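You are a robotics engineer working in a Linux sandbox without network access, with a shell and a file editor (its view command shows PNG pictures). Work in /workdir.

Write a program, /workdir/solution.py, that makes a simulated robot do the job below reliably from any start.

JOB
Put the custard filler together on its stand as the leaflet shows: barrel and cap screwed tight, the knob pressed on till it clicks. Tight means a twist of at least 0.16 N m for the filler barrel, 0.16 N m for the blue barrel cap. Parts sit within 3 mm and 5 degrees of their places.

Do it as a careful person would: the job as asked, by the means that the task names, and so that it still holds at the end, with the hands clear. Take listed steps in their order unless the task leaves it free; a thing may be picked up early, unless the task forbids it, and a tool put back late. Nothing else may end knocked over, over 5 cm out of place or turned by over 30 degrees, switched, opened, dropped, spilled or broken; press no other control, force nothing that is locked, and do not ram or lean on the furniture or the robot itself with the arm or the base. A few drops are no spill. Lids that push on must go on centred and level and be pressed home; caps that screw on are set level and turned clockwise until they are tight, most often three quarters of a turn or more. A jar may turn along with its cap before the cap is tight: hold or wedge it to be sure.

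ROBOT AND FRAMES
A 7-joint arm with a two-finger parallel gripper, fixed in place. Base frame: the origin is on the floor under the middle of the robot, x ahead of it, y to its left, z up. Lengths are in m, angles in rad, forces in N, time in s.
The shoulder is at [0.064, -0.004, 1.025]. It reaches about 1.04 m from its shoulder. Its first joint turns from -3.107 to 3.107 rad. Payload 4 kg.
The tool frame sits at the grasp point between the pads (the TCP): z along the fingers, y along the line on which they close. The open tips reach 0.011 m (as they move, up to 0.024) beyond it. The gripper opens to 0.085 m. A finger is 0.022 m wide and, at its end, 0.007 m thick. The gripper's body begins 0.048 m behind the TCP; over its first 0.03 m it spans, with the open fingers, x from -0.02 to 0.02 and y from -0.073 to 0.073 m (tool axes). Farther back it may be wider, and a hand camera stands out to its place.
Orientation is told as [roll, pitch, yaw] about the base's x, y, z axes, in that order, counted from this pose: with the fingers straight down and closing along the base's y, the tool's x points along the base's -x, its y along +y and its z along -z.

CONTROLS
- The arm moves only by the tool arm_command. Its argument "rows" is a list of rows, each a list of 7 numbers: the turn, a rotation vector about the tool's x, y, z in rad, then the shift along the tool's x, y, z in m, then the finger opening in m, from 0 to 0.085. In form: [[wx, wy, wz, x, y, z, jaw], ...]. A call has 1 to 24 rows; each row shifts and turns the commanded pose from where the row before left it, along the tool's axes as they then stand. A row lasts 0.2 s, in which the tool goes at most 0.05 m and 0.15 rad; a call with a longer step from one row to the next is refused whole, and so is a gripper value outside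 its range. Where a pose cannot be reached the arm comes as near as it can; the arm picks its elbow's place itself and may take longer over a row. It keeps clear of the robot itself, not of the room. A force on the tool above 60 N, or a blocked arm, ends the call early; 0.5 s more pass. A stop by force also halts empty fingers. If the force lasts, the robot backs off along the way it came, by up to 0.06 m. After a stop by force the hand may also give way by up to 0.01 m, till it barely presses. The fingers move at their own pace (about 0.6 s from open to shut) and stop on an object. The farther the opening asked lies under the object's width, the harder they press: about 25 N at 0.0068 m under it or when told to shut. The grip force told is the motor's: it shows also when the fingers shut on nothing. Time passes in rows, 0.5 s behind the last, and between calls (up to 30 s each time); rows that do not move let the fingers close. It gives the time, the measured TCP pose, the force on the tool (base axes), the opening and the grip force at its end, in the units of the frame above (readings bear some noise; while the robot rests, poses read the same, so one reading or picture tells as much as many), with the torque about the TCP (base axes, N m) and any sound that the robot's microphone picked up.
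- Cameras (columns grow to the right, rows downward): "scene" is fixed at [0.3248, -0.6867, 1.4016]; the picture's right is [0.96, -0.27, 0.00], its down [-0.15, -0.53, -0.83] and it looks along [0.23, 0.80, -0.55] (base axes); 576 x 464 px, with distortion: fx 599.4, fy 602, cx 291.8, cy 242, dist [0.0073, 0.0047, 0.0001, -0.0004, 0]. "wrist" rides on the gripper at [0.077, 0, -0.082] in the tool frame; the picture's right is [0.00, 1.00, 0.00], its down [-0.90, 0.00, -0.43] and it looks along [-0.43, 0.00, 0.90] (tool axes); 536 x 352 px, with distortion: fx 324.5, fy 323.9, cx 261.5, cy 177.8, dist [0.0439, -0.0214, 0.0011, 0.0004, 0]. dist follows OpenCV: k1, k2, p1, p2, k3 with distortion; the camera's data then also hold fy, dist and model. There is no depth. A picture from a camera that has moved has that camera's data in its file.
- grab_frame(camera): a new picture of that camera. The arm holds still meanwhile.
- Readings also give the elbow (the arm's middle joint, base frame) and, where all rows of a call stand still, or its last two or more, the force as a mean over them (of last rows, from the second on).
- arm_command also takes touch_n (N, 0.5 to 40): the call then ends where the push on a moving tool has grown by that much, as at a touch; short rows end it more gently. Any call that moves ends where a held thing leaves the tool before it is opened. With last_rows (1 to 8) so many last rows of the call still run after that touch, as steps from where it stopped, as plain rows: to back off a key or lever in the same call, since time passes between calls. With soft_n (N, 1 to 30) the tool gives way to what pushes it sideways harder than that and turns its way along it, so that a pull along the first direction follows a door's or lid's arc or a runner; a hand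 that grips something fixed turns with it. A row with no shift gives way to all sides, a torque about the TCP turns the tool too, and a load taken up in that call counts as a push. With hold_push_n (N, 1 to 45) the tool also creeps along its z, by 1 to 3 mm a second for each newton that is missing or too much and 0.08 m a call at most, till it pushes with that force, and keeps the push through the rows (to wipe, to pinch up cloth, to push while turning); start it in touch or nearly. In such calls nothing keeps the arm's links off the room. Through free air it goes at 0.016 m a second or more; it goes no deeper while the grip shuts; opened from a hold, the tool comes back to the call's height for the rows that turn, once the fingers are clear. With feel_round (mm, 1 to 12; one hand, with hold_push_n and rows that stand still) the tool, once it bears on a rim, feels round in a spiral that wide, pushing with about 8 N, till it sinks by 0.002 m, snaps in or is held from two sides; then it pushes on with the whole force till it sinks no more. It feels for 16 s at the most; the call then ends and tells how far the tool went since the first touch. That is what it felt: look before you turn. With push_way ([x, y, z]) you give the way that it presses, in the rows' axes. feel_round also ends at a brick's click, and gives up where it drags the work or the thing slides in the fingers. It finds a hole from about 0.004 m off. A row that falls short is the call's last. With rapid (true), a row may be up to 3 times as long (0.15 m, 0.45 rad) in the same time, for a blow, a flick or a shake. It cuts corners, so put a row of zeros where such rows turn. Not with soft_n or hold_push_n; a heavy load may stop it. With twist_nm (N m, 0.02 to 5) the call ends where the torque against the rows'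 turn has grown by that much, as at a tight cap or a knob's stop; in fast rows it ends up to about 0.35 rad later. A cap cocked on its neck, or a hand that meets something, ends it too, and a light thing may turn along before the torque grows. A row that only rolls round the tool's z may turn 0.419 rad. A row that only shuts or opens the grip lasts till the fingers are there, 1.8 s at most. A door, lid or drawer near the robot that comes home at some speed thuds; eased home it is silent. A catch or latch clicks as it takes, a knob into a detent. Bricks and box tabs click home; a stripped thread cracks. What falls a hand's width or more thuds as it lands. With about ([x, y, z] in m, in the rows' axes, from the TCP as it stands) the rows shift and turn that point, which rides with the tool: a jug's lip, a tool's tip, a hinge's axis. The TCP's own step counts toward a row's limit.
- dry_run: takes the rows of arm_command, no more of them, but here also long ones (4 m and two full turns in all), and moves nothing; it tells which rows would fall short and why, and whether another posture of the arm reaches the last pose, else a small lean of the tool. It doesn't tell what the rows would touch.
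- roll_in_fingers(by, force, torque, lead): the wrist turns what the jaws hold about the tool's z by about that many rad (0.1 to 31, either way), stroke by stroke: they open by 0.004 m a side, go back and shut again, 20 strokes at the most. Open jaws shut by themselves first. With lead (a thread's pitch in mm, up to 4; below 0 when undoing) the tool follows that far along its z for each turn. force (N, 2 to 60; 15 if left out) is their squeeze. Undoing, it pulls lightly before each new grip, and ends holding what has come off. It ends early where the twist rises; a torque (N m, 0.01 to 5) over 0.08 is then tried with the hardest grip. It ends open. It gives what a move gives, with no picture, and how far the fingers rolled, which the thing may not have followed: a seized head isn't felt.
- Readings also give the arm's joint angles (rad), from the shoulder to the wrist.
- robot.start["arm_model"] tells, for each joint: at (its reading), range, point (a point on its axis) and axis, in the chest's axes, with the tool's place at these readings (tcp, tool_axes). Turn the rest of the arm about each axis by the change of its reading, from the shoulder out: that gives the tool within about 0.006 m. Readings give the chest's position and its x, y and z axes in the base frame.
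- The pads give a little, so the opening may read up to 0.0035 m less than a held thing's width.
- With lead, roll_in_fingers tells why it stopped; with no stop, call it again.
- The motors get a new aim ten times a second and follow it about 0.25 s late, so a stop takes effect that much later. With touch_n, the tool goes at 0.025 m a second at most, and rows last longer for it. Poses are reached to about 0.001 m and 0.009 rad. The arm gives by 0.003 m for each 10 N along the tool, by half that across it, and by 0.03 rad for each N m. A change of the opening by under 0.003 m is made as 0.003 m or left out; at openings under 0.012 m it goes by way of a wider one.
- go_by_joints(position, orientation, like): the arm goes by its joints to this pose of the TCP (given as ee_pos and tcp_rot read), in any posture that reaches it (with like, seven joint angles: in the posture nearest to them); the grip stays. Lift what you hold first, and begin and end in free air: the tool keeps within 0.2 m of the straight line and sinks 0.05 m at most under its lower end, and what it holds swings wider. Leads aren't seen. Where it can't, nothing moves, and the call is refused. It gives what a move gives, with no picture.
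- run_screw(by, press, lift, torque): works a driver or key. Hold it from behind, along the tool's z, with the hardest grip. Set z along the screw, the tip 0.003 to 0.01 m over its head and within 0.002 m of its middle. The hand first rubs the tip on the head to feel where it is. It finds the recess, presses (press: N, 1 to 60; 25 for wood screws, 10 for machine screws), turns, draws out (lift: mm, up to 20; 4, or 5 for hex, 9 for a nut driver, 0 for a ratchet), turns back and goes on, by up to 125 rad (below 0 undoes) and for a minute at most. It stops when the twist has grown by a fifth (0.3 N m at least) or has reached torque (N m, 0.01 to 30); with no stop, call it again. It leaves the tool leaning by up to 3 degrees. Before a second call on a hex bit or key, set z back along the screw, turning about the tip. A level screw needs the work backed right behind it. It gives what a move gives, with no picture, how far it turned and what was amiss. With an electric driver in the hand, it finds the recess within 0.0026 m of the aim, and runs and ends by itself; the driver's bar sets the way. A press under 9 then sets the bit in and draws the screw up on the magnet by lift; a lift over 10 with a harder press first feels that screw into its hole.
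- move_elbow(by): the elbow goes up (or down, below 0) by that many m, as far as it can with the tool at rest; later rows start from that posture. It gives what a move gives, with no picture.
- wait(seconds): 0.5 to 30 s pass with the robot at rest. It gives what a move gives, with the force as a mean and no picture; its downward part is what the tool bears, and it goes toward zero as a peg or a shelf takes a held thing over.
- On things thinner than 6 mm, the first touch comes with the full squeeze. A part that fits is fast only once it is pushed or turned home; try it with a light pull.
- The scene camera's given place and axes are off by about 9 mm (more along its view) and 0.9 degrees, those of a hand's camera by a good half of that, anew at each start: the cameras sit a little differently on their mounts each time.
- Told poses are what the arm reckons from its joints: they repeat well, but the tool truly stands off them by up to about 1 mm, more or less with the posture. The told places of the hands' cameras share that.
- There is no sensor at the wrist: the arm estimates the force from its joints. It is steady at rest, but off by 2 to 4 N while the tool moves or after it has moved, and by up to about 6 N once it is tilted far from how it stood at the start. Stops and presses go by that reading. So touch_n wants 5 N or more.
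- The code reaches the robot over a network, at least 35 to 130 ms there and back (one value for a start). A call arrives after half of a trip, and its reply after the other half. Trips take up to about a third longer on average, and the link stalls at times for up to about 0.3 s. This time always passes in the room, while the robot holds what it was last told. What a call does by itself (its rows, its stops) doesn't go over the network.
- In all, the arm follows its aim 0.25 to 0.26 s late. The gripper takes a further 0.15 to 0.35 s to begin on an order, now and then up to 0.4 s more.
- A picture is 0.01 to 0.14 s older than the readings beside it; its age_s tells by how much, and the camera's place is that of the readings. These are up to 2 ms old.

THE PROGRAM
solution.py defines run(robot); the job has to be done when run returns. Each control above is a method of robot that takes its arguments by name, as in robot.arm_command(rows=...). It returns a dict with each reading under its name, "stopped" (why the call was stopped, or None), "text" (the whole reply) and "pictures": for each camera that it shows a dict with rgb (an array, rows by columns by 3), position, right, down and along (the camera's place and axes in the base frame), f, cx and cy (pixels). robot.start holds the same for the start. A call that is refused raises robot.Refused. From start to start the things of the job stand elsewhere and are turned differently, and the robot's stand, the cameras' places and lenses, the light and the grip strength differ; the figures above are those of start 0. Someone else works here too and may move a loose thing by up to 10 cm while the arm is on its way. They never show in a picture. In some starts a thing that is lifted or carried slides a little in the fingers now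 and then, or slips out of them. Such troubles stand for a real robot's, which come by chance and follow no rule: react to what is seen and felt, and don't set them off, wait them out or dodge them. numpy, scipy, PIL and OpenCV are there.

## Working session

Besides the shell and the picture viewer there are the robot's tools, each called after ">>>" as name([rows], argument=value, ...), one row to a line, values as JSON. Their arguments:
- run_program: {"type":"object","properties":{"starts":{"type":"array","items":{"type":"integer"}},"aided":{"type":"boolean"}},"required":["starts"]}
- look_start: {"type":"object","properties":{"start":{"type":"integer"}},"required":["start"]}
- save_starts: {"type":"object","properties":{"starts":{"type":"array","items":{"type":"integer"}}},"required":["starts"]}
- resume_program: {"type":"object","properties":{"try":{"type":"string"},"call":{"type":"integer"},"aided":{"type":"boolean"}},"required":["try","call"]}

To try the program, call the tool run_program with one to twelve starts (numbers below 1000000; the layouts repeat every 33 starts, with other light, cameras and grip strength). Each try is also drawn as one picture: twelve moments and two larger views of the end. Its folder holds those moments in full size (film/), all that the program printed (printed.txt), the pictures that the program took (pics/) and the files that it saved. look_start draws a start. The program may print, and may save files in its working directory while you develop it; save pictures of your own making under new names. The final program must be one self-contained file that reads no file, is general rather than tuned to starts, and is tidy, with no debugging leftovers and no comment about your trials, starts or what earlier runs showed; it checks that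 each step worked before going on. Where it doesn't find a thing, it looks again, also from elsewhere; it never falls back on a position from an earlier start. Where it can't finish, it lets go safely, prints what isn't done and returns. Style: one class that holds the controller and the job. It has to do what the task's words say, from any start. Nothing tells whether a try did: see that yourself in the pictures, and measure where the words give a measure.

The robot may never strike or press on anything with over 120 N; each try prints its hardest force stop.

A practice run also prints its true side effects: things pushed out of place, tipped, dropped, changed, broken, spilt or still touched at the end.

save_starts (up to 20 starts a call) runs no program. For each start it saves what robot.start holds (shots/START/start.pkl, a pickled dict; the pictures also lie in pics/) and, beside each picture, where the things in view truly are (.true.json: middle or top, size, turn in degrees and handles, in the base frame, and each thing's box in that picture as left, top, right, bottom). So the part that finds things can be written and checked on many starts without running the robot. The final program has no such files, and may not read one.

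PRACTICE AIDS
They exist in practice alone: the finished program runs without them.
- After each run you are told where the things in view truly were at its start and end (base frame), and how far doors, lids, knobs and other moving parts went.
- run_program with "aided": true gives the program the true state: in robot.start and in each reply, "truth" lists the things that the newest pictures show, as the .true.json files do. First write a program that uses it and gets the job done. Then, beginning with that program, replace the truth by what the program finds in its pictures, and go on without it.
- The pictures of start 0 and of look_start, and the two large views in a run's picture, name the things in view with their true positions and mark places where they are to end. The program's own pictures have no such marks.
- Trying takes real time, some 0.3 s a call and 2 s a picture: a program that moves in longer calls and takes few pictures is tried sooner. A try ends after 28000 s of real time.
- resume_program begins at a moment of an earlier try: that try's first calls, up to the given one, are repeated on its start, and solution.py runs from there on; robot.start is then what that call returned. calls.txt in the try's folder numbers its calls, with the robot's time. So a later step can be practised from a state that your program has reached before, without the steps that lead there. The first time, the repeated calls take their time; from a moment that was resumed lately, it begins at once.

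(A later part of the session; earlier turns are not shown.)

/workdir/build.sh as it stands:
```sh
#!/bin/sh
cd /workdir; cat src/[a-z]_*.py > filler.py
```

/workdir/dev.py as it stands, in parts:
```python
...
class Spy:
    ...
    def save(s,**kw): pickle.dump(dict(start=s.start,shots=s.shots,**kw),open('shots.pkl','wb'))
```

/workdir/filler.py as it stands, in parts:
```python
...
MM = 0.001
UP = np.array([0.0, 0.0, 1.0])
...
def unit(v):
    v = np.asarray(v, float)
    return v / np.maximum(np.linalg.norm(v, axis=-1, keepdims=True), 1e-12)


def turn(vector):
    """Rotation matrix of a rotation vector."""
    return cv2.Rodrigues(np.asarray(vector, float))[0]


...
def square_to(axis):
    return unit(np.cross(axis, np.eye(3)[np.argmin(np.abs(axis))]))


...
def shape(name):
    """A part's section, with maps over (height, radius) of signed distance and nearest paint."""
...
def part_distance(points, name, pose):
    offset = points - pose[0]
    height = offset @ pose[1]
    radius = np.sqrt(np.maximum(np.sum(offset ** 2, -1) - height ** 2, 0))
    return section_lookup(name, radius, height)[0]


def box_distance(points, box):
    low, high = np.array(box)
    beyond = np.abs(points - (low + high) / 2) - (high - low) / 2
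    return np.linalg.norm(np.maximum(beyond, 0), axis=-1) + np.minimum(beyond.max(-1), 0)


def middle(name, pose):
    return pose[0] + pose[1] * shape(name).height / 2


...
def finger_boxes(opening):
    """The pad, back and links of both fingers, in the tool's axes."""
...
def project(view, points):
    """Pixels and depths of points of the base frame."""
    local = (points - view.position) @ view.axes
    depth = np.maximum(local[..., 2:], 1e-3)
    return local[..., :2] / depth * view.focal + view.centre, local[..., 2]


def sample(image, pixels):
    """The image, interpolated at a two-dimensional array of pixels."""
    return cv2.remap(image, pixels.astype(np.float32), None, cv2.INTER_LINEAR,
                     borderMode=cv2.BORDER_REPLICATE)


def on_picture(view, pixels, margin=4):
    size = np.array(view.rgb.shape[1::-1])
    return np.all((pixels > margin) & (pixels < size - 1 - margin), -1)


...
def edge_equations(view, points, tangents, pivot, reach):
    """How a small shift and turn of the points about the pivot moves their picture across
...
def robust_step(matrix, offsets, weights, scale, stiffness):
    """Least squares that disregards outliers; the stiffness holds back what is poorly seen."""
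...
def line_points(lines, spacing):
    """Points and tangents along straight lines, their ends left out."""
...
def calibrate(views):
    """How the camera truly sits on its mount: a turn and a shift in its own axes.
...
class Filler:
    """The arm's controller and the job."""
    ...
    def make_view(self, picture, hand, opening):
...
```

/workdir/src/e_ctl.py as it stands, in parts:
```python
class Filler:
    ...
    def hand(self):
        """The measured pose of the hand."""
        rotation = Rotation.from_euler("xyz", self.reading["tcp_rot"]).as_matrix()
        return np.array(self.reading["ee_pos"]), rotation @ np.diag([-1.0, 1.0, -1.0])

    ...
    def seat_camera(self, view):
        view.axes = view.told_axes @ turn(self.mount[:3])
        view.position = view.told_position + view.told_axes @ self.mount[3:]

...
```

```bash
cd /workdir; cat > t_b.py <<'EOF'
from filler import *
import pickle
for i in range(33):
    d=pickle.load(open(f'shots/{i}/start.pkl','rb')); c=Filler(SimpleNamespace(start=d))
    v=c.make_view(d['pictures']['scene'],c.hand,0.085)
    g=np.stack(np.meshgrid(np.arange(.3,1.0,.002),np.arange(-.6,.6,.002),[0.808],indexing='ij'),-1)[:,:,0]
    uv=project(v,g)[0]; im=sample(v.rgb,uv).astype(float)+1
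    m=((im[...,2]/im[...,1]<0.55)&(im[...,0]/im[...,1]<1.27)&(im[...,0]/im[...,1]>.9)&on_picture(v,uv,0)).astype(np.uint8)
    m=cv2.morphologyEx(m,cv2.MORPH_OPEN,np.ones((7,7)))
    n,l,st,_=cv2.connectedComponentsWithStats(m); k=1+st[1:,4].argmax(); P=g[l==k]
    print(i,np.round((P.max(0)+P.min(0))[:2]/2,2),np.round((P.max(0)-P.min(0))[:2],2),end='; ')
EOF
python3 t_b.py
```

```text
0 [0.61 0.02] [0.24 0.56]; 1 [ 0.69 -0.05] [0.25 0.56]; 2 [0.71 0.02] [0.26 0.58]; 3 [0.58 0.05] [0.25 0.56]; 4 [ 0.6  -0.07] [0.24 0.45]; 5 [ 0.67 -0.08] [0.25 0.56]; 6 [ 0.68 -0.01] [0.25 0.57]; 7 [ 0.73 -0.03] [0.24 0.55]; 8 [ 0.67 -0.03] [0.24 0.54]; 9 [0.68 0.03] [0.24 0.56]; 10 [ 0.62 -0.02] [0.25 0.57]; 11 [ 0.56 -0.02] [0.26 0.61]; 12 [ 0.64 -0.02] [0.25 0.46]; 13 [0.61 0.02] [0.25 0.5 ]; 14 [ 0.67 -0.01] [0.24 0.56]; 15 [ 0.74 -0.  ] [0.25 0.57]; 16 [ 0.59 -0.01] [0.25 0.57]; 17 [0.64 0.03] [0.25 0.57]; 18 [ 0.62 -0.06] [0.24 0.55]; 19 [ 0.61 -0.09] [0.26 0.58]; 20 [0.69 0.07] [0.25 0.56]; 21 [ 0.59 -0.06] [0.25 0.57]; 22 [0.52 0.08] [0.25 0.56]; 23 [ 0.63 -0.17] [0.24 0.27]; 24 [0.58 0.02] [0.24 0.56]; 25 [ 0.69 -0.06] [0.25 0.56]; 26 [ 0.67 -0.05] [0.24 0.56]; 27 [ 0.55 -0.21] [0.24 0.31]; 28 [0.58 0.02] [0.25 0.6 ]; 29 [ 0.7  -0.15] [0.3  0.74]; 30 [ 0.53 -0.14] [0.24 0.54]; 31 [0.62 0.05] [0.24 0.56]; 32 [ 0.58 -0.  ] [0.24 0.56]; 
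```

>>> run_program(starts=[0,3,5,8,12,14,17,19,21,25,29,32], aided=true)

```text
start 0: the program ran to its end; ended at 144 s after 86 calls; force stops 0; side effects: none; picture: runs/007_start0/film.png
truly, at the start (base frame, m): brass nozzle middle [0.485, 0.175, 0.814], turned 57.0 degrees; green strainer middle [0.676, 0.321, 0.811], turned -14.0 degrees; piston rod middle [0.595, -0.208, 0.869], turned 35.0 degrees; red stop collar middle [0.667, -0.282, 0.813], turned -178.0 degrees; filler barrel middle [0.509, 0.074, 0.833], turned -130.0 degrees; blue barrel cap middle [0.543, 0.317, 0.816], turned 35.0 degrees; black push knob middle [0.61, -0.084, 0.823], turned -8.0 degrees
truly, at the end (base frame, m): brass nozzle middle [0.485, 0.175, 0.814], turned 57.0 degrees; green strainer middle [0.676, 0.321, 0.811], turned -14.0 degrees; piston rod middle [0.595, -0.208, 0.869], turned 35.0 degrees; red stop collar middle [0.667, -0.282, 0.813], turned -178.0 degrees; filler barrel middle [0.509, 0.074, 0.833], turned -130.0 degrees; blue barrel cap middle [0.543, 0.317, 0.816], turned 35.0 degrees; black push knob middle [0.61, -0.084, 0.823], turned -8.0 degrees; filler stand middle [0.63, 0.03, 0.847], turned -90.0 degrees; yellow prep board middle [0.63, 0.03, 0.823], turned -90.0 degrees; filler leaflet middle [0.865, 0.03, 0.933], turned -90.0 degrees; cracker box middle [0.977, -0.38, 0.843], turned -66.0 degrees

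start 3: the program ran to its end; ended at 148 s after 86 calls; force stops 0; side effects: none; picture: runs/007_start3/film.png
truly, at the start (base frame, m): brass nozzle middle [0.435, 0.188, 0.814], turned 171.0 degrees; green strainer middle [0.588, 0.148, 0.813], turned 127.0 degrees; piston rod middle [0.569, -0.199, 0.869], turned 158.0 degrees; red stop collar middle [0.462, 0.097, 0.824], turned -177.0 degrees; filler barrel middle [0.479, 0.037, 0.833], turned -98.0 degrees; blue barrel cap middle [0.592, 0.247, 0.817], turned 162.0 degrees; black push knob middle [0.645, -0.199, 0.823], turned 105.0 degrees; filler stand middle [0.58, 0.03, 0.847], turned -90.0 degrees; yellow prep board middle [0.58, 0.03, 0.823], turned -90.0 degrees
truly, at the end (base frame, m): brass nozzle middle [0.435, 0.188, 0.814], turned 171.0 degrees; green strainer middle [0.588, 0.148, 0.813], turned 127.0 degrees; piston rod middle [0.569, -0.199, 0.869], turned 158.0 degrees; red stop collar middle [0.462, 0.097, 0.824], turned -177.0 degrees; filler barrel middle [0.479, 0.037, 0.833], turned -98.0 degrees; blue barrel cap middle [0.592, 0.247, 0.817], turned 162.0 degrees; black push knob middle [0.645, -0.199, 0.823], turned 105.0 degrees; filler stand middle [0.58, 0.03, 0.847], turned -90.0 degrees; cracker middle [0.793, -0.368, 0.811], turned -66.0 degrees; yellow prep board middle [0.58, 0.03, 0.823], turned -90.0 degrees; filler leaflet middle [0.815, 0.03, 0.933], turned -90.0 degrees; cracker box middle [0.927, -0.38, 0.843], turned -66.0 degrees

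start 5: the program ran to its end; ended at 152 s after 85 calls; force stops 0; side effects: none; picture: runs/007_start5/film.png
truly, at the start (base frame, m): brass nozzle middle [0.7, 0.099, 0.833], turned 10.0 degrees; green strainer middle [0.565, 0.107, 0.813], turned -100.0 degrees; piston rod middle [0.589, -0.202, 0.869], turned 93.0 degrees; red stop collar middle [0.578, -0.319, 0.824], turned 52.0 degrees; filler barrel middle [0.724, 0.2, 0.833], turned -22.0 degrees; blue barrel cap middle [0.63, 0.145, 0.817], turned -90.0 degrees; black push knob middle [0.547, -0.023, 0.82], turned -24.0 degrees
truly, at the end (base frame, m): brass nozzle middle [0.7, 0.099, 0.833], turned 10.0 degrees; green strainer middle [0.565, 0.107, 0.813], turned -100.0 degrees; piston rod middle [0.589, -0.202, 0.869], turned 93.0 degrees; red stop collar middle [0.578, -0.319, 0.824], turned 52.0 degrees; blue barrel cap middle [0.63, 0.145, 0.817], turned -90.0 degrees; black push knob middle [0.547, -0.023, 0.82], turned -24.0 degrees; filler stand middle [0.68, -0.07, 0.847], turned -90.0 degrees; yellow prep board middle [0.68, -0.07, 0.823], turned -90.0 degrees; filler leaflet middle [0.915, -0.07, 0.933], turned -90.0 degrees; cracker middle [0.893, -0.468, 0.811], turned -66.0 degrees

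start 8: the program ran to its end; ended at 137 s after 81 calls; force stops 0; side effects: none; picture: runs/007_start8/film.png
truly, at the start (base frame, m): brass nozzle middle [0.717, 0.14, 0.833], turned 114.0 degrees; green strainer middle [0.573, -0.038, 0.813], turned -106.0 degrees; piston rod middle [0.584, 0.066, 0.869], turned -80.0 degrees; red stop collar middle [0.677, -0.258, 0.824], turned 100.0 degrees; filler barrel middle [0.721, 0.258, 0.833], turned -137.0 degrees; blue barrel cap middle [0.557, 0.154, 0.817], turned -9.0 degrees; black push knob middle [0.731, -0.182, 0.823], turned -52.0 degrees; filler stand middle [0.68, -0.02, 0.847], turned -90.0 degrees; yellow prep board middle [0.68, -0.02, 0.823], turned -90.0 degrees
truly, at the end (base frame, m): brass nozzle middle [0.717, 0.14, 0.833], turned 114.0 degrees; green strainer middle [0.573, -0.038, 0.813], turned -106.0 degrees; piston rod middle [0.584, 0.066, 0.869], turned -80.0 degrees; red stop collar middle [0.677, -0.258, 0.824], turned 100.0 degrees; filler barrel middle [0.721, 0.258, 0.833], turned -137.0 degrees; blue barrel cap middle [0.557, 0.154, 0.817], turned -9.0 degrees; black push knob middle [0.731, -0.182, 0.823], turned -52.0 degrees; filler stand middle [0.68, -0.02, 0.847], turned -90.0 degrees; yellow prep board middle [0.68, -0.02, 0.823], turned -90.0 degrees; filler leaflet middle [0.915, -0.02, 0.933], turned -90.0 degrees; empty sachet middle [0.752, 0.36, 0.8], its own corners [[0.727, 0.401, 0.8], [0.73, 0.318, 0.8], [0.775, 0.321, 0.8], [0.774, 0.402, 0.8]], 100% lying open; cracker sandwich middle [0.872, 0.297, 0.836], turned -180.0 degrees; cracker sandwich middle [0.872, 0.298, 0.815], turned 179.0 degrees

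start 12: the program ran to its end; ended at 153 s after 84 calls; force stops 0; side effects: none; picture: runs/007_start12/film.png
truly, at the start (base frame, m): brass nozzle middle [0.501, 0.269, 0.825], turned -4.0 degrees; green strainer middle [0.501, 0.03, 0.811], turned 164.0 degrees; piston rod middle [0.522, -0.074, 0.869], turned -130.0 degrees; red stop collar middle [0.709, -0.237, 0.824], turned -168.0 degrees; filler barrel middle [0.639, 0.188, 0.833], turned -116.0 degrees; blue barrel cap middle [0.67, 0.32, 0.815], turned -10.0 degrees; black push knob middle [0.503, -0.162, 0.822], turned 26.0 degrees
truly, at the end (base frame, m): brass nozzle middle [0.501, 0.269, 0.825], turned -4.0 degrees; green strainer middle [0.501, 0.03, 0.811], turned 164.0 degrees; piston rod middle [0.522, -0.074, 0.869], turned -130.0 degrees; red stop collar middle [0.709, -0.237, 0.824], turned -168.0 degrees; filler barrel middle [0.639, 0.188, 0.833], turned -116.0 degrees; blue barrel cap middle [0.67, 0.32, 0.815], turned -10.0 degrees; black push knob middle [0.503, -0.162, 0.822], turned 26.0 degrees; filler stand middle [0.63, 0.03, 0.847], turned -90.0 degrees; yellow prep board middle [0.63, 0.03, 0.823], turned -90.0 degrees; filler leaflet middle [0.865, 0.03, 0.933], turned -90.0 degrees

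start 14: the program ran to its end; ended at 136 s after 78 calls; force stops 0; side effects: none; picture: runs/007_start14/film.png
truly, at the start (base frame, m): brass nozzle middle [0.752, -0.231, 0.833], turned 16.0 degrees; green strainer middle [0.63, -0.169, 0.813], turned -90.0 degrees; piston rod middle [0.735, -0.155, 0.869], turned -90.0 degrees; red stop collar middle [0.649, -0.228, 0.824], turned -90.0 degrees; filler barrel middle [0.542, 0.082, 0.831], turned -104.0 degrees; blue barrel cap middle [0.566, 0.025, 0.817], turned 6.0 degrees; black push knob middle [0.563, -0.229, 0.823], turned 12.0 degrees
truly, at the end (base frame, m): brass nozzle middle [0.752, -0.231, 0.833], turned 16.0 degrees; green strainer middle [0.63, -0.169, 0.813], turned -90.0 degrees; piston rod middle [0.735, -0.155, 0.869], turned -90.0 degrees; red stop collar middle [0.649, -0.228, 0.824], turned -90.0 degrees; filler barrel middle [0.542, 0.082, 0.831], turned -104.0 degrees; blue barrel cap middle [0.566, 0.025, 0.817], turned 6.0 degrees; black push knob middle [0.563, -0.229, 0.823], turned 12.0 degrees; filler stand middle [0.68, -0.02, 0.847], turned -90.0 degrees; yellow prep board middle [0.68, -0.02, 0.823], turned -90.0 degrees; filler leaflet middle [0.915, -0.02, 0.933], turned -90.0 degrees; cracker middle [0.893, -0.418, 0.811], turned -66.0 degrees

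start 17: the program ran to its end; ended at 134 s after 80 calls; force stops 0; side effects: none; picture: runs/007_start17/film.png
truly, at the start (base frame, m): brass nozzle middle [0.545, 0.155, 0.833], turned 15.0 degrees; green strainer middle [0.617, 0.173, 0.813], turned -153.0 degrees; piston rod middle [0.687, -0.348, 0.813], turned 9.0 degrees; red stop collar middle [0.544, -0.048, 0.824], turned -66.0 degrees; filler barrel middle [0.711, 0.277, 0.833], turned -125.0 degrees; blue barrel cap middle [0.507, 0.312, 0.814], turned 166.0 degrees; black push knob middle [0.607, -0.258, 0.821], turned -47.0 degrees; filler stand middle [0.63, 0.03, 0.847], turned -90.0 degrees
truly, at the end (base frame, m): brass nozzle middle [0.545, 0.155, 0.833], turned 15.0 degrees; green strainer middle [0.617, 0.173, 0.813], turned -153.0 degrees; piston rod middle [0.687, -0.348, 0.813], turned 9.0 degrees; red stop collar middle [0.544, -0.048, 0.824], turned -66.0 degrees; black push knob middle [0.607, -0.258, 0.821], turned -47.0 degrees; cracker middle [0.843, -0.368, 0.811], turned -66.0 degrees; cracker middle [0.886, -0.386, 0.82], turned -54.0 degrees; cracker middle [0.892, -0.393, 0.809], turned -70.0 degrees; cracker middle [0.915, -0.348, 0.818], turned -40.0 degrees; cracker middle [0.904, -0.471, 0.822], turned -75.0 degrees; cracker middle [0.911, -0.45, 0.807], turned -70.0 degrees; cracker middle [0.896, -0.522, 0.831], turned -57.0 degrees; cracker middle [0.967, -0.332, 0.81], turned -120.0 degrees; cracker middle [0.905, -0.507, 0.811], turned -108.0 degrees; cracker box middle [0.977, -0.38, 0.843], turned -66.0 degrees; cracker middle [0.923, -0.502, 0.827], turned -110.0 degrees

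start 19: the program ran to its end; ended at 145 s after 84 calls; force stops 0; side effects: none; picture: runs/007_start19/film.png
truly, at the start (base frame, m): brass nozzle middle [0.452, -0.03, 0.825], turned -35.0 degrees; green strainer middle [0.607, 0.125, 0.813], turned 83.0 degrees; piston rod middle [0.61, -0.437, 0.813], turned -2.0 degrees; red stop collar middle [0.494, -0.235, 0.824], turned 54.0 degrees; filler barrel middle [0.53, 0.252, 0.829], turned -50.0 degrees; blue barrel cap middle [0.466, 0.198, 0.815], turned -170.0 degrees; black push knob middle [0.561, -0.207, 0.823], turned -4.0 degrees; filler stand middle [0.58, -0.07, 0.847], turned -90.0 degrees; yellow prep board middle [0.58, -0.07, 0.823], turned -90.0 degrees
truly, at the end (base frame, m): brass nozzle middle [0.452, -0.03, 0.825], turned -35.0 degrees; green strainer middle [0.607, 0.125, 0.813], turned 83.0 degrees; piston rod middle [0.61, -0.437, 0.813], turned -2.0 degrees; red stop collar middle [0.494, -0.235, 0.824], turned 54.0 degrees; filler barrel middle [0.53, 0.252, 0.829], turned -50.0 degrees; blue barrel cap middle [0.466, 0.198, 0.815], turned -170.0 degrees; black push knob middle [0.561, -0.207, 0.823], turned -4.0 degrees; cracker middle [0.793, -0.468, 0.811], turned -66.0 degrees; cracker middle [0.836, -0.487, 0.82], turned -54.0 degrees; cracker middle [0.865, -0.448, 0.818], turned -40.0 degrees; cracker middle [0.854, -0.571, 0.822], turned -75.0 degrees; cracker middle [0.861, -0.55, 0.807], turned -70.0 degrees; cracker middle [0.846, -0.622, 0.831], turned -57.0 degrees; cracker middle [0.854, -0.607, 0.811], turned -108.0 degrees; cracker middle [0.85, -0.628, 0.822], turned -63.0 degrees; cracker middle [0.872, -0.602, 0.827], turned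 -110.0 degrees

start 21: the program ran to its end; ended at 148 s after 86 calls; force stops 0; side effects: none; picture: runs/007_start21/film.png
truly, at the start (base frame, m): brass nozzle middle [0.676, 0.234, 0.814], turned -165.0 degrees; green strainer middle [0.464, -0.128, 0.813], turned -72.0 degrees; piston rod middle [0.478, -0.205, 0.869], turned -77.0 degrees; red stop collar middle [0.649, -0.323, 0.824], turned 109.0 degrees; filler barrel middle [0.439, 0.062, 0.83], turned 117.0 degrees; blue barrel cap middle [0.485, 0.131, 0.817], turned 51.0 degrees; black push knob middle [0.513, -0.3, 0.823], turned 51.0 degrees; filler stand middle [0.58, -0.07, 0.847], turned -90.0 degrees; yellow prep board middle [0.58, -0.07, 0.823], turned -90.0 degrees
truly, at the end (base frame, m): brass nozzle middle [0.676, 0.234, 0.814], turned -165.0 degrees; green strainer middle [0.464, -0.128, 0.813], turned -72.0 degrees; piston rod middle [0.478, -0.205, 0.869], turned -77.0 degrees; red stop collar middle [0.649, -0.323, 0.824], turned 109.0 degrees; filler barrel middle [0.439, 0.062, 0.83], turned 117.0 degrees; blue barrel cap middle [0.485, 0.131, 0.817], turned 51.0 degrees; black push knob middle [0.513, -0.3, 0.823], turned 51.0 degrees; filler stand middle [0.58, -0.07, 0.847], turned -90.0 degrees; yellow prep board middle [0.58, -0.07, 0.823], turned -90.0 degrees; filler leaflet middle [0.815, -0.07, 0.933], turned -90.0 degrees; cracker middle [0.793, -0.468, 0.811], turned -66.0 degrees

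start 25: the program ran to its end; ended at 136 s after 82 calls; force stops 0; side effects: none; picture: runs/007_start25/film.png
truly, at the start (base frame, m): brass nozzle middle [0.697, 0.234, 0.815], turned 176.0 degrees; green strainer middle [0.549, 0.085, 0.811], turned 151.0 degrees; piston rod middle [0.757, -0.441, 0.813], turned 176.0 degrees; red stop collar middle [0.565, -0.271, 0.824], turned 28.0 degrees; filler barrel middle [0.73, 0.114, 0.833], turned -114.0 degrees; blue barrel cap middle [0.554, -0.024, 0.816], turned 128.0 degrees; black push knob middle [0.633, -0.195, 0.823], turned -111.0 degrees
truly, at the end (base frame, m): brass nozzle middle [0.697, 0.234, 0.815], turned 176.0 degrees; green strainer middle [0.549, 0.085, 0.811], turned 151.0 degrees; piston rod middle [0.757, -0.441, 0.813], turned 176.0 degrees; red stop collar middle [0.565, -0.271, 0.824], turned 28.0 degrees; filler barrel middle [0.73, 0.114, 0.833], turned -114.0 degrees; blue barrel cap middle [0.554, -0.024, 0.816], turned 128.0 degrees; black push knob middle [0.633, -0.195, 0.823], turned -111.0 degrees; filler stand middle [0.68, -0.07, 0.847], turned -90.0 degrees; yellow prep board middle [0.68, -0.07, 0.823], turned -90.0 degrees; cracker middle [0.893, -0.468, 0.811], turned -66.0 degrees; filler leaflet middle [0.915, -0.07, 0.933], turned -90.0 degrees; cracker middle [0.936, -0.487, 0.82], turned -54.0 degrees; cracker middle [0.965, -0.448, 0.818], turned -40.0 degrees; cracker middle [1.017, -0.432, 0.81], turned -120.0 degrees; cracker middle [0.961, -0.55, 0.807], turned -70.0 degrees; cracker middle [0.954, -0.571, 0.822], turned -75.0 degrees

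start 29: the program ran to its end; ended at 138 s after 84 calls; force stops 0; side effects: none; picture: runs/007_start29/film.png
truly, at the start (base frame, m): brass nozzle middle [0.573, -0.072, 0.833], turned -156.0 degrees; green strainer middle [0.593, 0.068, 0.813], turned 37.0 degrees; piston rod middle [0.629, -0.241, 0.869], turned 13.0 degrees; red stop collar middle [0.678, -0.343, 0.824], turned -165.0 degrees; filler barrel middle [0.73, 0.145, 0.857], turned -90.0 degrees; blue barrel cap middle [0.57, 0.153, 0.817], turned 106.0 degrees; black push knob middle [0.55, -0.154, 0.821], turned 49.0 degrees
truly, at the end (base frame, m): brass nozzle middle [0.573, -0.072, 0.833], turned -156.0 degrees; green strainer middle [0.593, 0.068, 0.813], turned 37.0 degrees; piston rod middle [0.629, -0.241, 0.869], turned 13.0 degrees; red stop collar middle [0.678, -0.343, 0.824], turned -165.0 degrees; filler barrel middle [0.73, 0.145, 0.857], turned -90.0 degrees; blue barrel cap middle [0.57, 0.153, 0.817], turned 106.0 degrees; black push knob middle [0.55, -0.154, 0.821], turned 49.0 degrees; filler stand middle [0.68, -0.07, 0.847], turned -90.0 degrees; yellow prep board middle [0.68, -0.07, 0.823], turned -90.0 degrees; filler leaflet middle [0.915, -0.07, 0.933], turned -90.0 degrees; cracker middle [0.893, -0.468, 0.811], turned -66.0 degrees; cracker middle [0.936, -0.487, 0.82], turned -54.0 degrees; cracker middle [0.965, -0.448, 0.818], turned -40.0 degrees

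start 32: the program ran to its end; ended at 148 s after 86 calls; force stops 0; side effects: none; picture: runs/007_start32/film.png
truly, at the start (base frame, m): brass nozzle middle [0.63, 0.11, 0.836], turned -90.0 degrees; green strainer middle [0.539, 0.091, 0.813], turned 12.0 degrees; piston rod middle [0.35, 0.054, 0.803], turned -109.0 degrees; red stop collar middle [0.489, -0.098, 0.824], turned -41.0 degrees; filler barrel middle [0.647, 0.227, 0.833], turned -102.0 degrees; blue barrel cap middle [0.509, 0.195, 0.817], turned 150.0 degrees; black push knob middle [0.449, -0.174, 0.82], turned -47.0 degrees
truly, at the end (base frame, m): brass nozzle middle [0.63, 0.11, 0.836], turned -90.0 degrees; green strainer middle [0.539, 0.091, 0.813], turned 12.0 degrees; piston rod middle [0.35, 0.054, 0.803], turned -109.0 degrees; filler barrel middle [0.647, 0.227, 0.833], turned -102.0 degrees; blue barrel cap middle [0.509, 0.195, 0.817], turned 150.0 degrees; filler stand middle [0.58, -0.02, 0.847], turned -90.0 degrees; yellow prep board middle [0.58, -0.02, 0.823], turned -90.0 degrees
```

```bash
cd /workdir; cat > src/d_fit.py <<'EOF'
# ---------------------------------------------------------------- finding parts

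def outline(name, pose, eye, spacing):
    """Points and tangents of the part's edges and limbs that the part itself leaves in sight."""
    corners, (foot, axis) = shape(name).corners, pose
    eye_height = (eye - foot) @ axis
    outward = eye - foot - eye_height * axis
    eye_radius = np.linalg.norm(outward)
    x = outward / eye_radius if eye_radius > 1e-6 else square_to(axis)
    y = np.cross(axis, x)
    points, tangents, limbs = [], [], []
    for (r0, z0), (r1, z1) in zip(corners, np.roll(corners, -1, 0)):
        if r0 > 0:
            angles = np.linspace(0, 2 * np.pi, 2 * int(np.pi * r0 / spacing + 2), False)[:, None]
            points.append(foot + z0 * axis + r0 * (np.cos(angles) * x + np.sin(angles) * y))
            tangents.append(np.cos(angles) * y - np.sin(angles) * x)
        if z1 > z0:
            cosine = (r0 + (r1 - r0) / (z1 - z0) * (eye_height - z0)) / max(eye_radius, 1e-6)
            if abs(cosine) < 1:
                for side in (-1, 1):
                    spoke = cosine * x + side * np.sqrt(1 - cosine ** 2) * y
                    limbs.append((foot + z0 * axis + r0 * spoke, foot + z1 * axis + r1 * spoke))
    if limbs:
        limb_points, limb_tangents = line_points(limbs, spacing)
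        points.append(limb_points)
        tangents.append(limb_tangents)
    points, tangents = np.vstack(points), np.vstack(tangents)
    rays = rays_toward(eye, points, 0.001, 0.07)
    visible = part_distance(rays, name, pose).min(1) > -0.25 * MM
    return points[visible], tangents[visible]


def rays_toward(eye, points, step, length):
    return points[:, None] + unit(eye - points)[:, None] * np.arange(step, length, step)[:, None]


def in_sight(view, points, others):
    """Which points are on the picture and hidden by neither the fingers nor the other parts."""
    seen = on_picture(view, project(view, points)[0])
    rays = rays_toward(view.position, points, 0.003, 0.13)
    for name, pose in others.items():
        near = np.linalg.norm(rays - middle(name, pose), axis=-1) < shape(name).height / 2 + 0.03
        hit = np.zeros(near.shape, bool)
        hit[near] = part_distance(rays[near], name, pose) < 0.001
        seen &= ~hit.any(1)
    if np.linalg.norm(points.mean(0) - view.hand[0]) > 0.12:
        return seen & (sample(view.fingers, project(view, points[None])[0])[0] == 0)
    rays = (rays - view.hand[0]) @ view.hand[1]
    rays[..., 1] = np.abs(rays[..., 1])
    for box in finger_boxes(view.opening)[:8]:
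        seen &= box_distance(rays, box).min(1) > 0.0012
    return seen


def fit_part(name, pose, views, others, reaches=(6, 4, 3, 2, 1.5), level=False):
    """Draws a pose onto the edges in the pictures; gives it with the share of edges that fit.

    With level, the axis is left as it is.
    """
    support = 0.0
    for reach in reaches:
        pivot, blocks = middle(name, pose), []
        for view in views:
            spacing = max(0.0012, 3 * np.linalg.norm(pivot - view.position) / view.focal[0])
            points, tangents = outline(name, pose, view.position, spacing)
            seen = in_sight(view, points, others)
            if seen.sum() > 10:
                blocks.append(edge_equations(view, points[seen], tangents[seen], pivot, reach))
        if not blocks:
            return pose, 0.0
        matrix, offsets, weights = (np.concatenate(block) for block in zip(*blocks))
        stiffness = [1 / 0.002 ** 2] * 3 + [1e12 if level else 1 / 0.1 ** 2] * 3
        step = robust_step(matrix, offsets, weights, 0.25 + 0.2 * reach, stiffness)
        axis = unit(turn(step[3:]) @ pose[1])
        pose = pivot + step[:3] - axis * shape(name).height / 2, axis
        support = np.mean(weights * (np.abs(offsets - matrix @ step) < 0.8))
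    return pose, float(support)


EOF
sed -i 's/^        view.position = view.told_position + view.told_axes @ self.mount\[3:\]/&\n        view.fingers = finger_mask(view).astype(np.float32)/' src/e_ctl.py; ./build.sh
cat > off.py <<'EOF'
import filler
from filler import *
import pickle,glob,time,os,sys
np.set_printoptions(precision=4,suppress=True,linewidth=200)
NAMES={'brass nozzle':'nozzle','green strainer':'strainer','filler barrel':'barrel','piston rod':'piston','blue barrel cap':'cap','red stop collar':'collar','black push knob':'knob'}
def load(run,recal=False):
    D=pickle.load(open(run+'/shots.pkl','rb')); c=Filler(SimpleNamespace(start=D['start'])); V=[]
    for s in D['shots']:
        if s['cam']!='wrist': continue
        c.reading=s['reading']; v=c.make_view(s['pic'],c.hand,s['reading']['opening']); v.tag=s['tag']; v.truth=s['truth']; v.n=s.get('n'); V.append(v)
    if 'mount' in D and not recal: c.mount=D['mount']
    elif os.path.exists(run+'/mount.npy') and not recal: c.mount=np.load(run+'/mount.npy')
    else:
        c.mount=calibrate([v for v in V if v.tag=='survey']); np.save(run+'/mount.npy',c.mount)
    for v in V: c.seat_camera(v)
    return c,V,D
def crop(v,centre,half=0.04,size=400,draw=(),gamma=0.8):
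    uv,d=project(v,np.array(centre)); h=half/d*v.focal[0]; k=size/(2*h)
    M=np.array([[k,0,size/2-k*uv[0]],[0,k,size/2-k*uv[1]]])
    im=cv2.warpAffine((255*(v.rgb[:,:,::-1]/255.)**gamma).astype(np.uint8),M,(size,size),flags=cv2.INTER_CUBIC)
    for name,pose in draw:
        P,T=outline(name,pose,v.position,0.002); P=P[in_sight(v,P,{})]
        for q in project(v,P)[0]@M[:,:2].T+M[:,2]: cv2.circle(im,(int(q[0]*16),int(q[1]*16)),14,(255,0,255) if name!='collar' else (0,255,0),-1,cv2.LINE_AA,4)
    return im
def sheet(ims,n,name='v/a.png'):
    ims=list(ims)
    while len(ims)%n: ims.append(ims[0]*0)
    cv2.imwrite(name,np.vstack([np.hstack(ims[i:i+n]) for i in range(0,len(ims),n)]))
EOF
cat > t1.py <<'EOF'
from off import *
ims=[]
for run in sorted(glob.glob('runs/007_*')):
    t=time.time(); c,V,D=load(run,True); S=np.array(D['truth']['filler stand']['centre']); S[2]=0.874
    W=[v for v in V if v.tag=='neck']
    p,s=fit_part('neck',(S,UP),W,{},level=True)
    p2,s2=fit_part('neck',(S,UP),[v for v in V if v.tag=='survey'],{},level=True)
    print(run,np.degrees(c.mount[:3]).round(2),(c.mount[3:]*1000).round(1),'neck',((p[0]-S)*1000).round(1),round(s,2),((p2[0]-S)*1000).round(1),round(s2,2),'%.1f'%(time.time()-t))
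    if len(ims)<8: ims+=[crop(v,p[0]+[0,0,.008],.03,draw=[('neck',p)]) for v in W[:2]]
sheet(ims,4)
EOF
python3 t1.py
```

```text
runs/007_start0 [ 0.32 -0.14  0.55] [ 2.8 -2.   3.5] neck [-0.2 -0.2 -2.3] 0.41 [-0.2  0.3 -2.7] 0.52 1.7
runs/007_start12 [-0.19 -0.14 -0.53] [ 0.3  0.4 11.8] neck [ 0.4 -0.5 -1.9] 0.37 [ 0.8 -0.1  1.9] 0.42 2.1
runs/007_start14 [ 0.41 -0.06  0.37] [ 3.4  0.5 -2.5] neck [-0.1 -0.1 -1.9] 0.33 [-0.1  0.1  1. ] 0.41 1.4
runs/007_start17 [ 0.29 -0.39 -0.1 ] [-1.1 -1.3  0.2] neck [-0.3  0.5 -2.5] 0.43 [ 0.1  1.  -3.4] 0.56 1.3
runs/007_start19 [ 0.14  0.16 -0.35] [ 1.6 -1.5  7.2] neck [ 0.3  0.2 -2.4] 0.32 [-0.1  0.4  0.1] 0.42 1.5
runs/007_start21 [-0.47  0.14  0.04] [-2.1  2.1  3.7] neck [-0.  0. -2.] 0.41 [-0.6  0.2 -0.5] 0.45 1.3
runs/007_start25 [-0.35  0.54 -0.52] [ 2.7 -3.8 -8.2] neck [ 0.9 -0.4 -1.8] 0.41 [ 1.1 -0.2 -2.3] 0.48 1.7
runs/007_start29 [ 0.26  0.23 -0.27] [ 2.8  4.3 -3.2] neck [ 0.6  0.6 -2.6] 0.35 [ 0.8  0.8 -0.7] 0.4 1.5
runs/007_start3 [ 0.15  0.67 -0.35] [-4.7  0.8  2.3] neck [-0.4  0.4 -2.6] 0.41 [-0.6  1.1  1.4] 0.45 1.5
runs/007_start32 [-0.25 -0.08  0.25] [ 2.5  5.7 13.6] neck [ 0.1 -0.3 -2.6] 0.45 [-0.6  0.4  1.1] 0.41 1.5
runs/007_start5 [-0.37  0.66  0.26] [ 0.2 -7.   5.2] neck [-0.2  0.3 -2.7] 0.44 [ 0.4  0.4 -0.9] 0.45 1.7
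runs/007_start8 [ 0.45  0.07 -0.19] [ 1.6 -6.3  1.6] neck [ 0.1  0.4 -1. ] 0.33 [-0.1  0.8  1.1] 0.43 1.7
```

View /workdir/v/a.png

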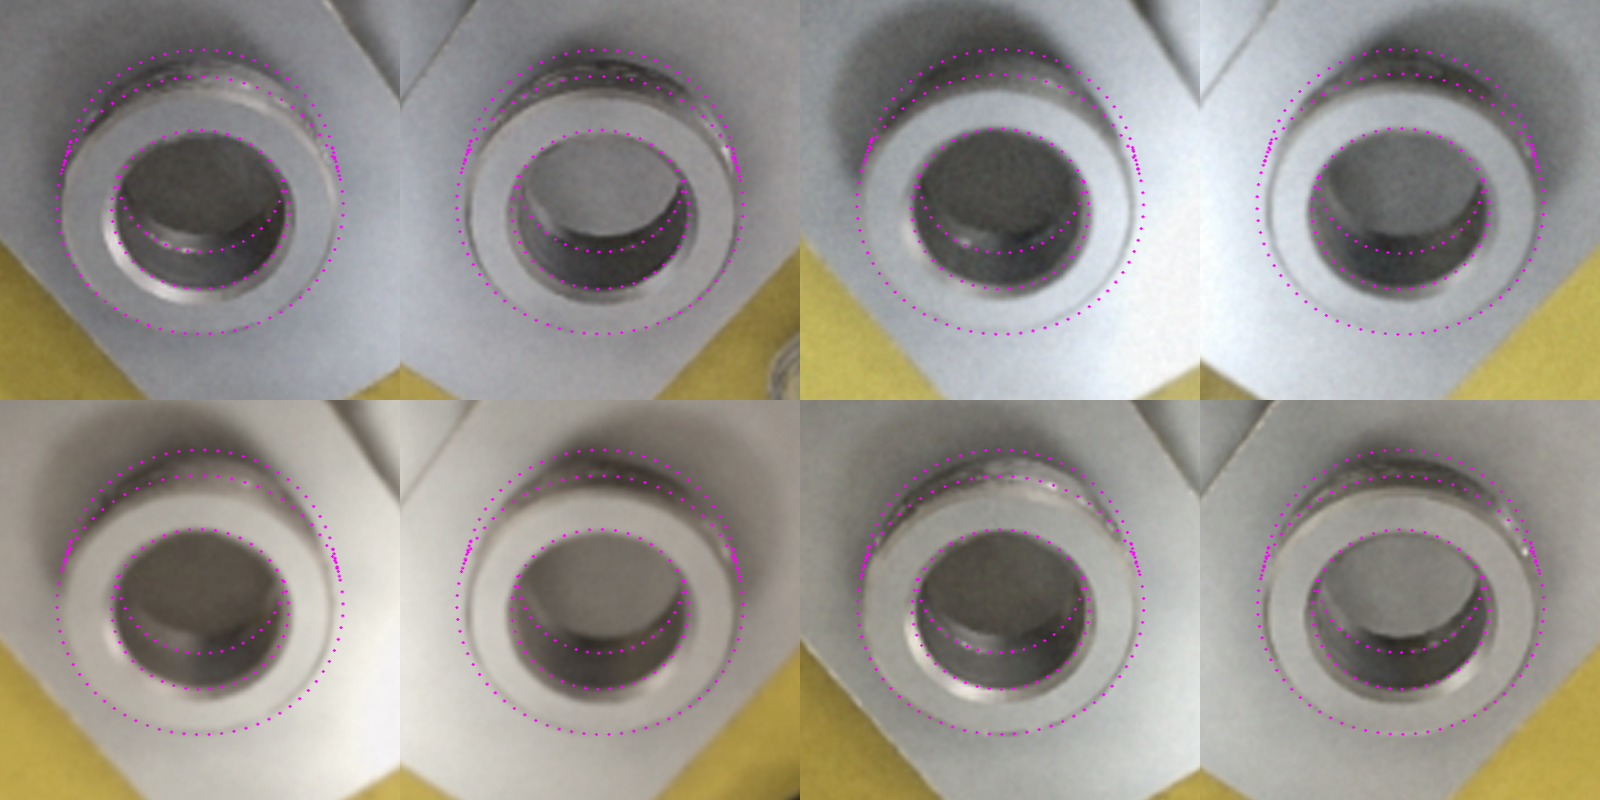

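```bash
cd /workdir; cat > t2.py <<'EOF'
from off import *
from collections import defaultdict
acc=defaultdict(list)
for run in sorted(glob.glob('runs/007_*')):
    c,V,D=load(run); S=np.array(D['truth']['filler stand']['centre']); S[2]=0
    def samp(v,P):
        uv=project(v,P)[0]; ok=on_picture(v,uv)&(sample(v.fingers,uv[None])[0]==0)
        return sample(cv2.GaussianBlur(v.rgb.astype(np.float32),(0,0),0.7),uv[None])[0][ok]+2
    rs=np.random.RandomState(0); refs=[]
    for v in V:
        B=samp(v,S+np.c_[rs.uniform(-.11,.11,600),rs.uniform(-.27,.27,600),np.full(600,.808)])
        B=B[B[:,2]/B[:,1]<0.6]
        if len(B)<60: continue
        ref=np.median(B,0); refs.append(ref)
        def add(k,X):
            if len(X):
                L=np.log(X/ref); acc[k].append(np.c_[L[:,0]-L[:,1],L[:,2]-L[:,1],L[:,1]])
        add('board',B[:100])
        add('dark',samp(v,S+np.c_[rs.uniform(-.19,-.14,100),rs.uniform(-.4,.4,100),np.full(100,.8)]))
        add('wood',samp(v,S+np.c_[rs.uniform(.05,.13,100),rs.uniform(-.5,-.3,100),np.full(100,.8)]))
        a=rs.uniform(0,6.28,40); ring=lambda r,z:np.c_[r*np.cos(a),r*np.sin(a),np.full(40,z)]
        if np.linalg.norm(np.array(D['truth']['brass nozzle']['centre'])[:2]-S[:2]-HOLDER_PLACE[:2])>.01: add('holder',samp(v,S+HOLDER_PLACE+ring(.0145,.039)))
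        add('steel',samp(v,S+ring(.028,.874)))
        for n,t in D['truth'].items():
            k=NAMES.get(n)
            if not k: continue
            C=np.array(t['centre']); h=shape(k).height/2
            if t['tilt']==0 and k!='barrel':
                r,z={'nozzle':(.015,.043),'strainer':(.0165,.011),'piston':(.013,.012),'cap':(.018,.019),'collar':(.0105,.032),'knob':(.012,.031)}[k]
                add(k,samp(v,C+ring(r,z-h)))
            elif k in('barrel','nozzle') and t['tilt']>60: add(k+'L',samp(v,C+ring(.012 if k=='barrel' else .004,0)))
    refs=np.array(refs); print(run[9:],np.median(refs[:,0]/refs[:,1]).round(2),np.median(refs[:,2]/refs[:,1]).round(2),np.std(refs[:,0]/refs[:,1]).round(3),np.std(refs[:,2]/refs[:,1]).round(3),int(refs[:,1].min()),int(refs[:,1].max()),end=' | ')
print()
for k,x in acc.items():
    x=np.vstack(x); print('%9s'%k,*[np.percentile(x[:,i],[2,15,50,85,98]).round(2) for i in range(3)])
EOF
python3 t2.py
```

```text
start0 1.16 0.41 0.004 0.018 127 156 | start12 1.1 0.43 0.007 0.028 146 171 | start14 1.19 0.39 0.01 0.024 143 178 | start17 1.17 0.38 0.006 0.016 138 178 | start19 1.16 0.43 0.007 0.025 140 179 | start21 1.11 0.43 0.006 0.029 162 194 | start25 1.18 0.39 0.006 0.023 114 151 | start29 1.17 0.38 0.007 0.023 143 188 | start3 1.13 0.41 0.007 0.028 166 196 | start32 1.11 0.44 0.007 0.022 155 195 | start5 1.13 0.39 0.005 0.023 158 192 | start8 1.15 0.41 0.007 0.028 156 204 | 
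    board [-0.02 -0.01  0.    0.02  0.1 ] [-0.27 -0.07  0.    0.08  0.24] [-0.81 -0.2  -0.    0.07  0.16]
     dark [-0.16 -0.08 -0.06 -0.04 -0.02] [0.59 0.68 0.77 0.83 0.92] [-1.23 -0.92 -0.81 -0.7  -0.25]
     wood [-0.09  0.08  0.1   0.11  0.14] [0.15 0.2  0.27 0.34 0.79] [-0.78 -0.44 -0.35 -0.25 -0.07]
   holder [-0.03 -0.02 -0.01  0.    0.05] [-0.14  0.02  0.11  0.18  0.25] [-0.45 -0.08  0.01  0.08  0.14]
    steel [-0.16 -0.13 -0.11 -0.09 -0.07] [0.71 0.79 0.85 0.9  0.93] [-0.73 -0.51 -0.29  0.01  0.37]
  nozzleL [-0.07  0.12  0.21  0.26  0.44] [-1.45 -0.8  -0.58 -0.21  0.29] [-1.15 -0.97 -0.7  -0.12  0.23]
   piston [-0.12 -0.11 -0.1  -0.08 -0.03] [0.47 0.68 0.8  0.86 0.9 ] [-0.37 -0.16  0.08  0.17  0.25]
  barrelL [-0.17 -0.15 -0.14 -0.12 -0.1 ] [0.71 0.77 0.87 0.93 0.97] [-0.37 -0.15 -0.02  0.07  0.17]
     knob [-0.16 -0.13 -0.11 -0.08 -0.04] [0.68 0.75 0.84 0.91 0.95] [-1.59 -1.43 -1.24 -0.96 -0.6 ]
   collar [-0.06  0.79  0.99  1.11  1.19] [0.41 0.6  0.72 0.8  0.93] [-1.38 -1.24 -1.1  -0.86 -0.43]
   nozzle [-0.1   0.08  0.21  0.28  0.39] [-1.25 -0.72 -0.46 -0.2   0.5 ] [-1.19 -0.97 -0.61 -0.01  0.36]
 strainer [-0.95 -0.88 -0.74 -0.59 -0.46] [0.26 0.32 0.38 0.49 0.58] [-0.52 -0.27 -0.18 -0.09  0.02]
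      cap [-0.83 -0.75 -0.6  -0.42 -0.33] [1.03 1.15 1.3  1.4  1.46] [-0.83 -0.58 -0.43 -0.25 -0.17]
```

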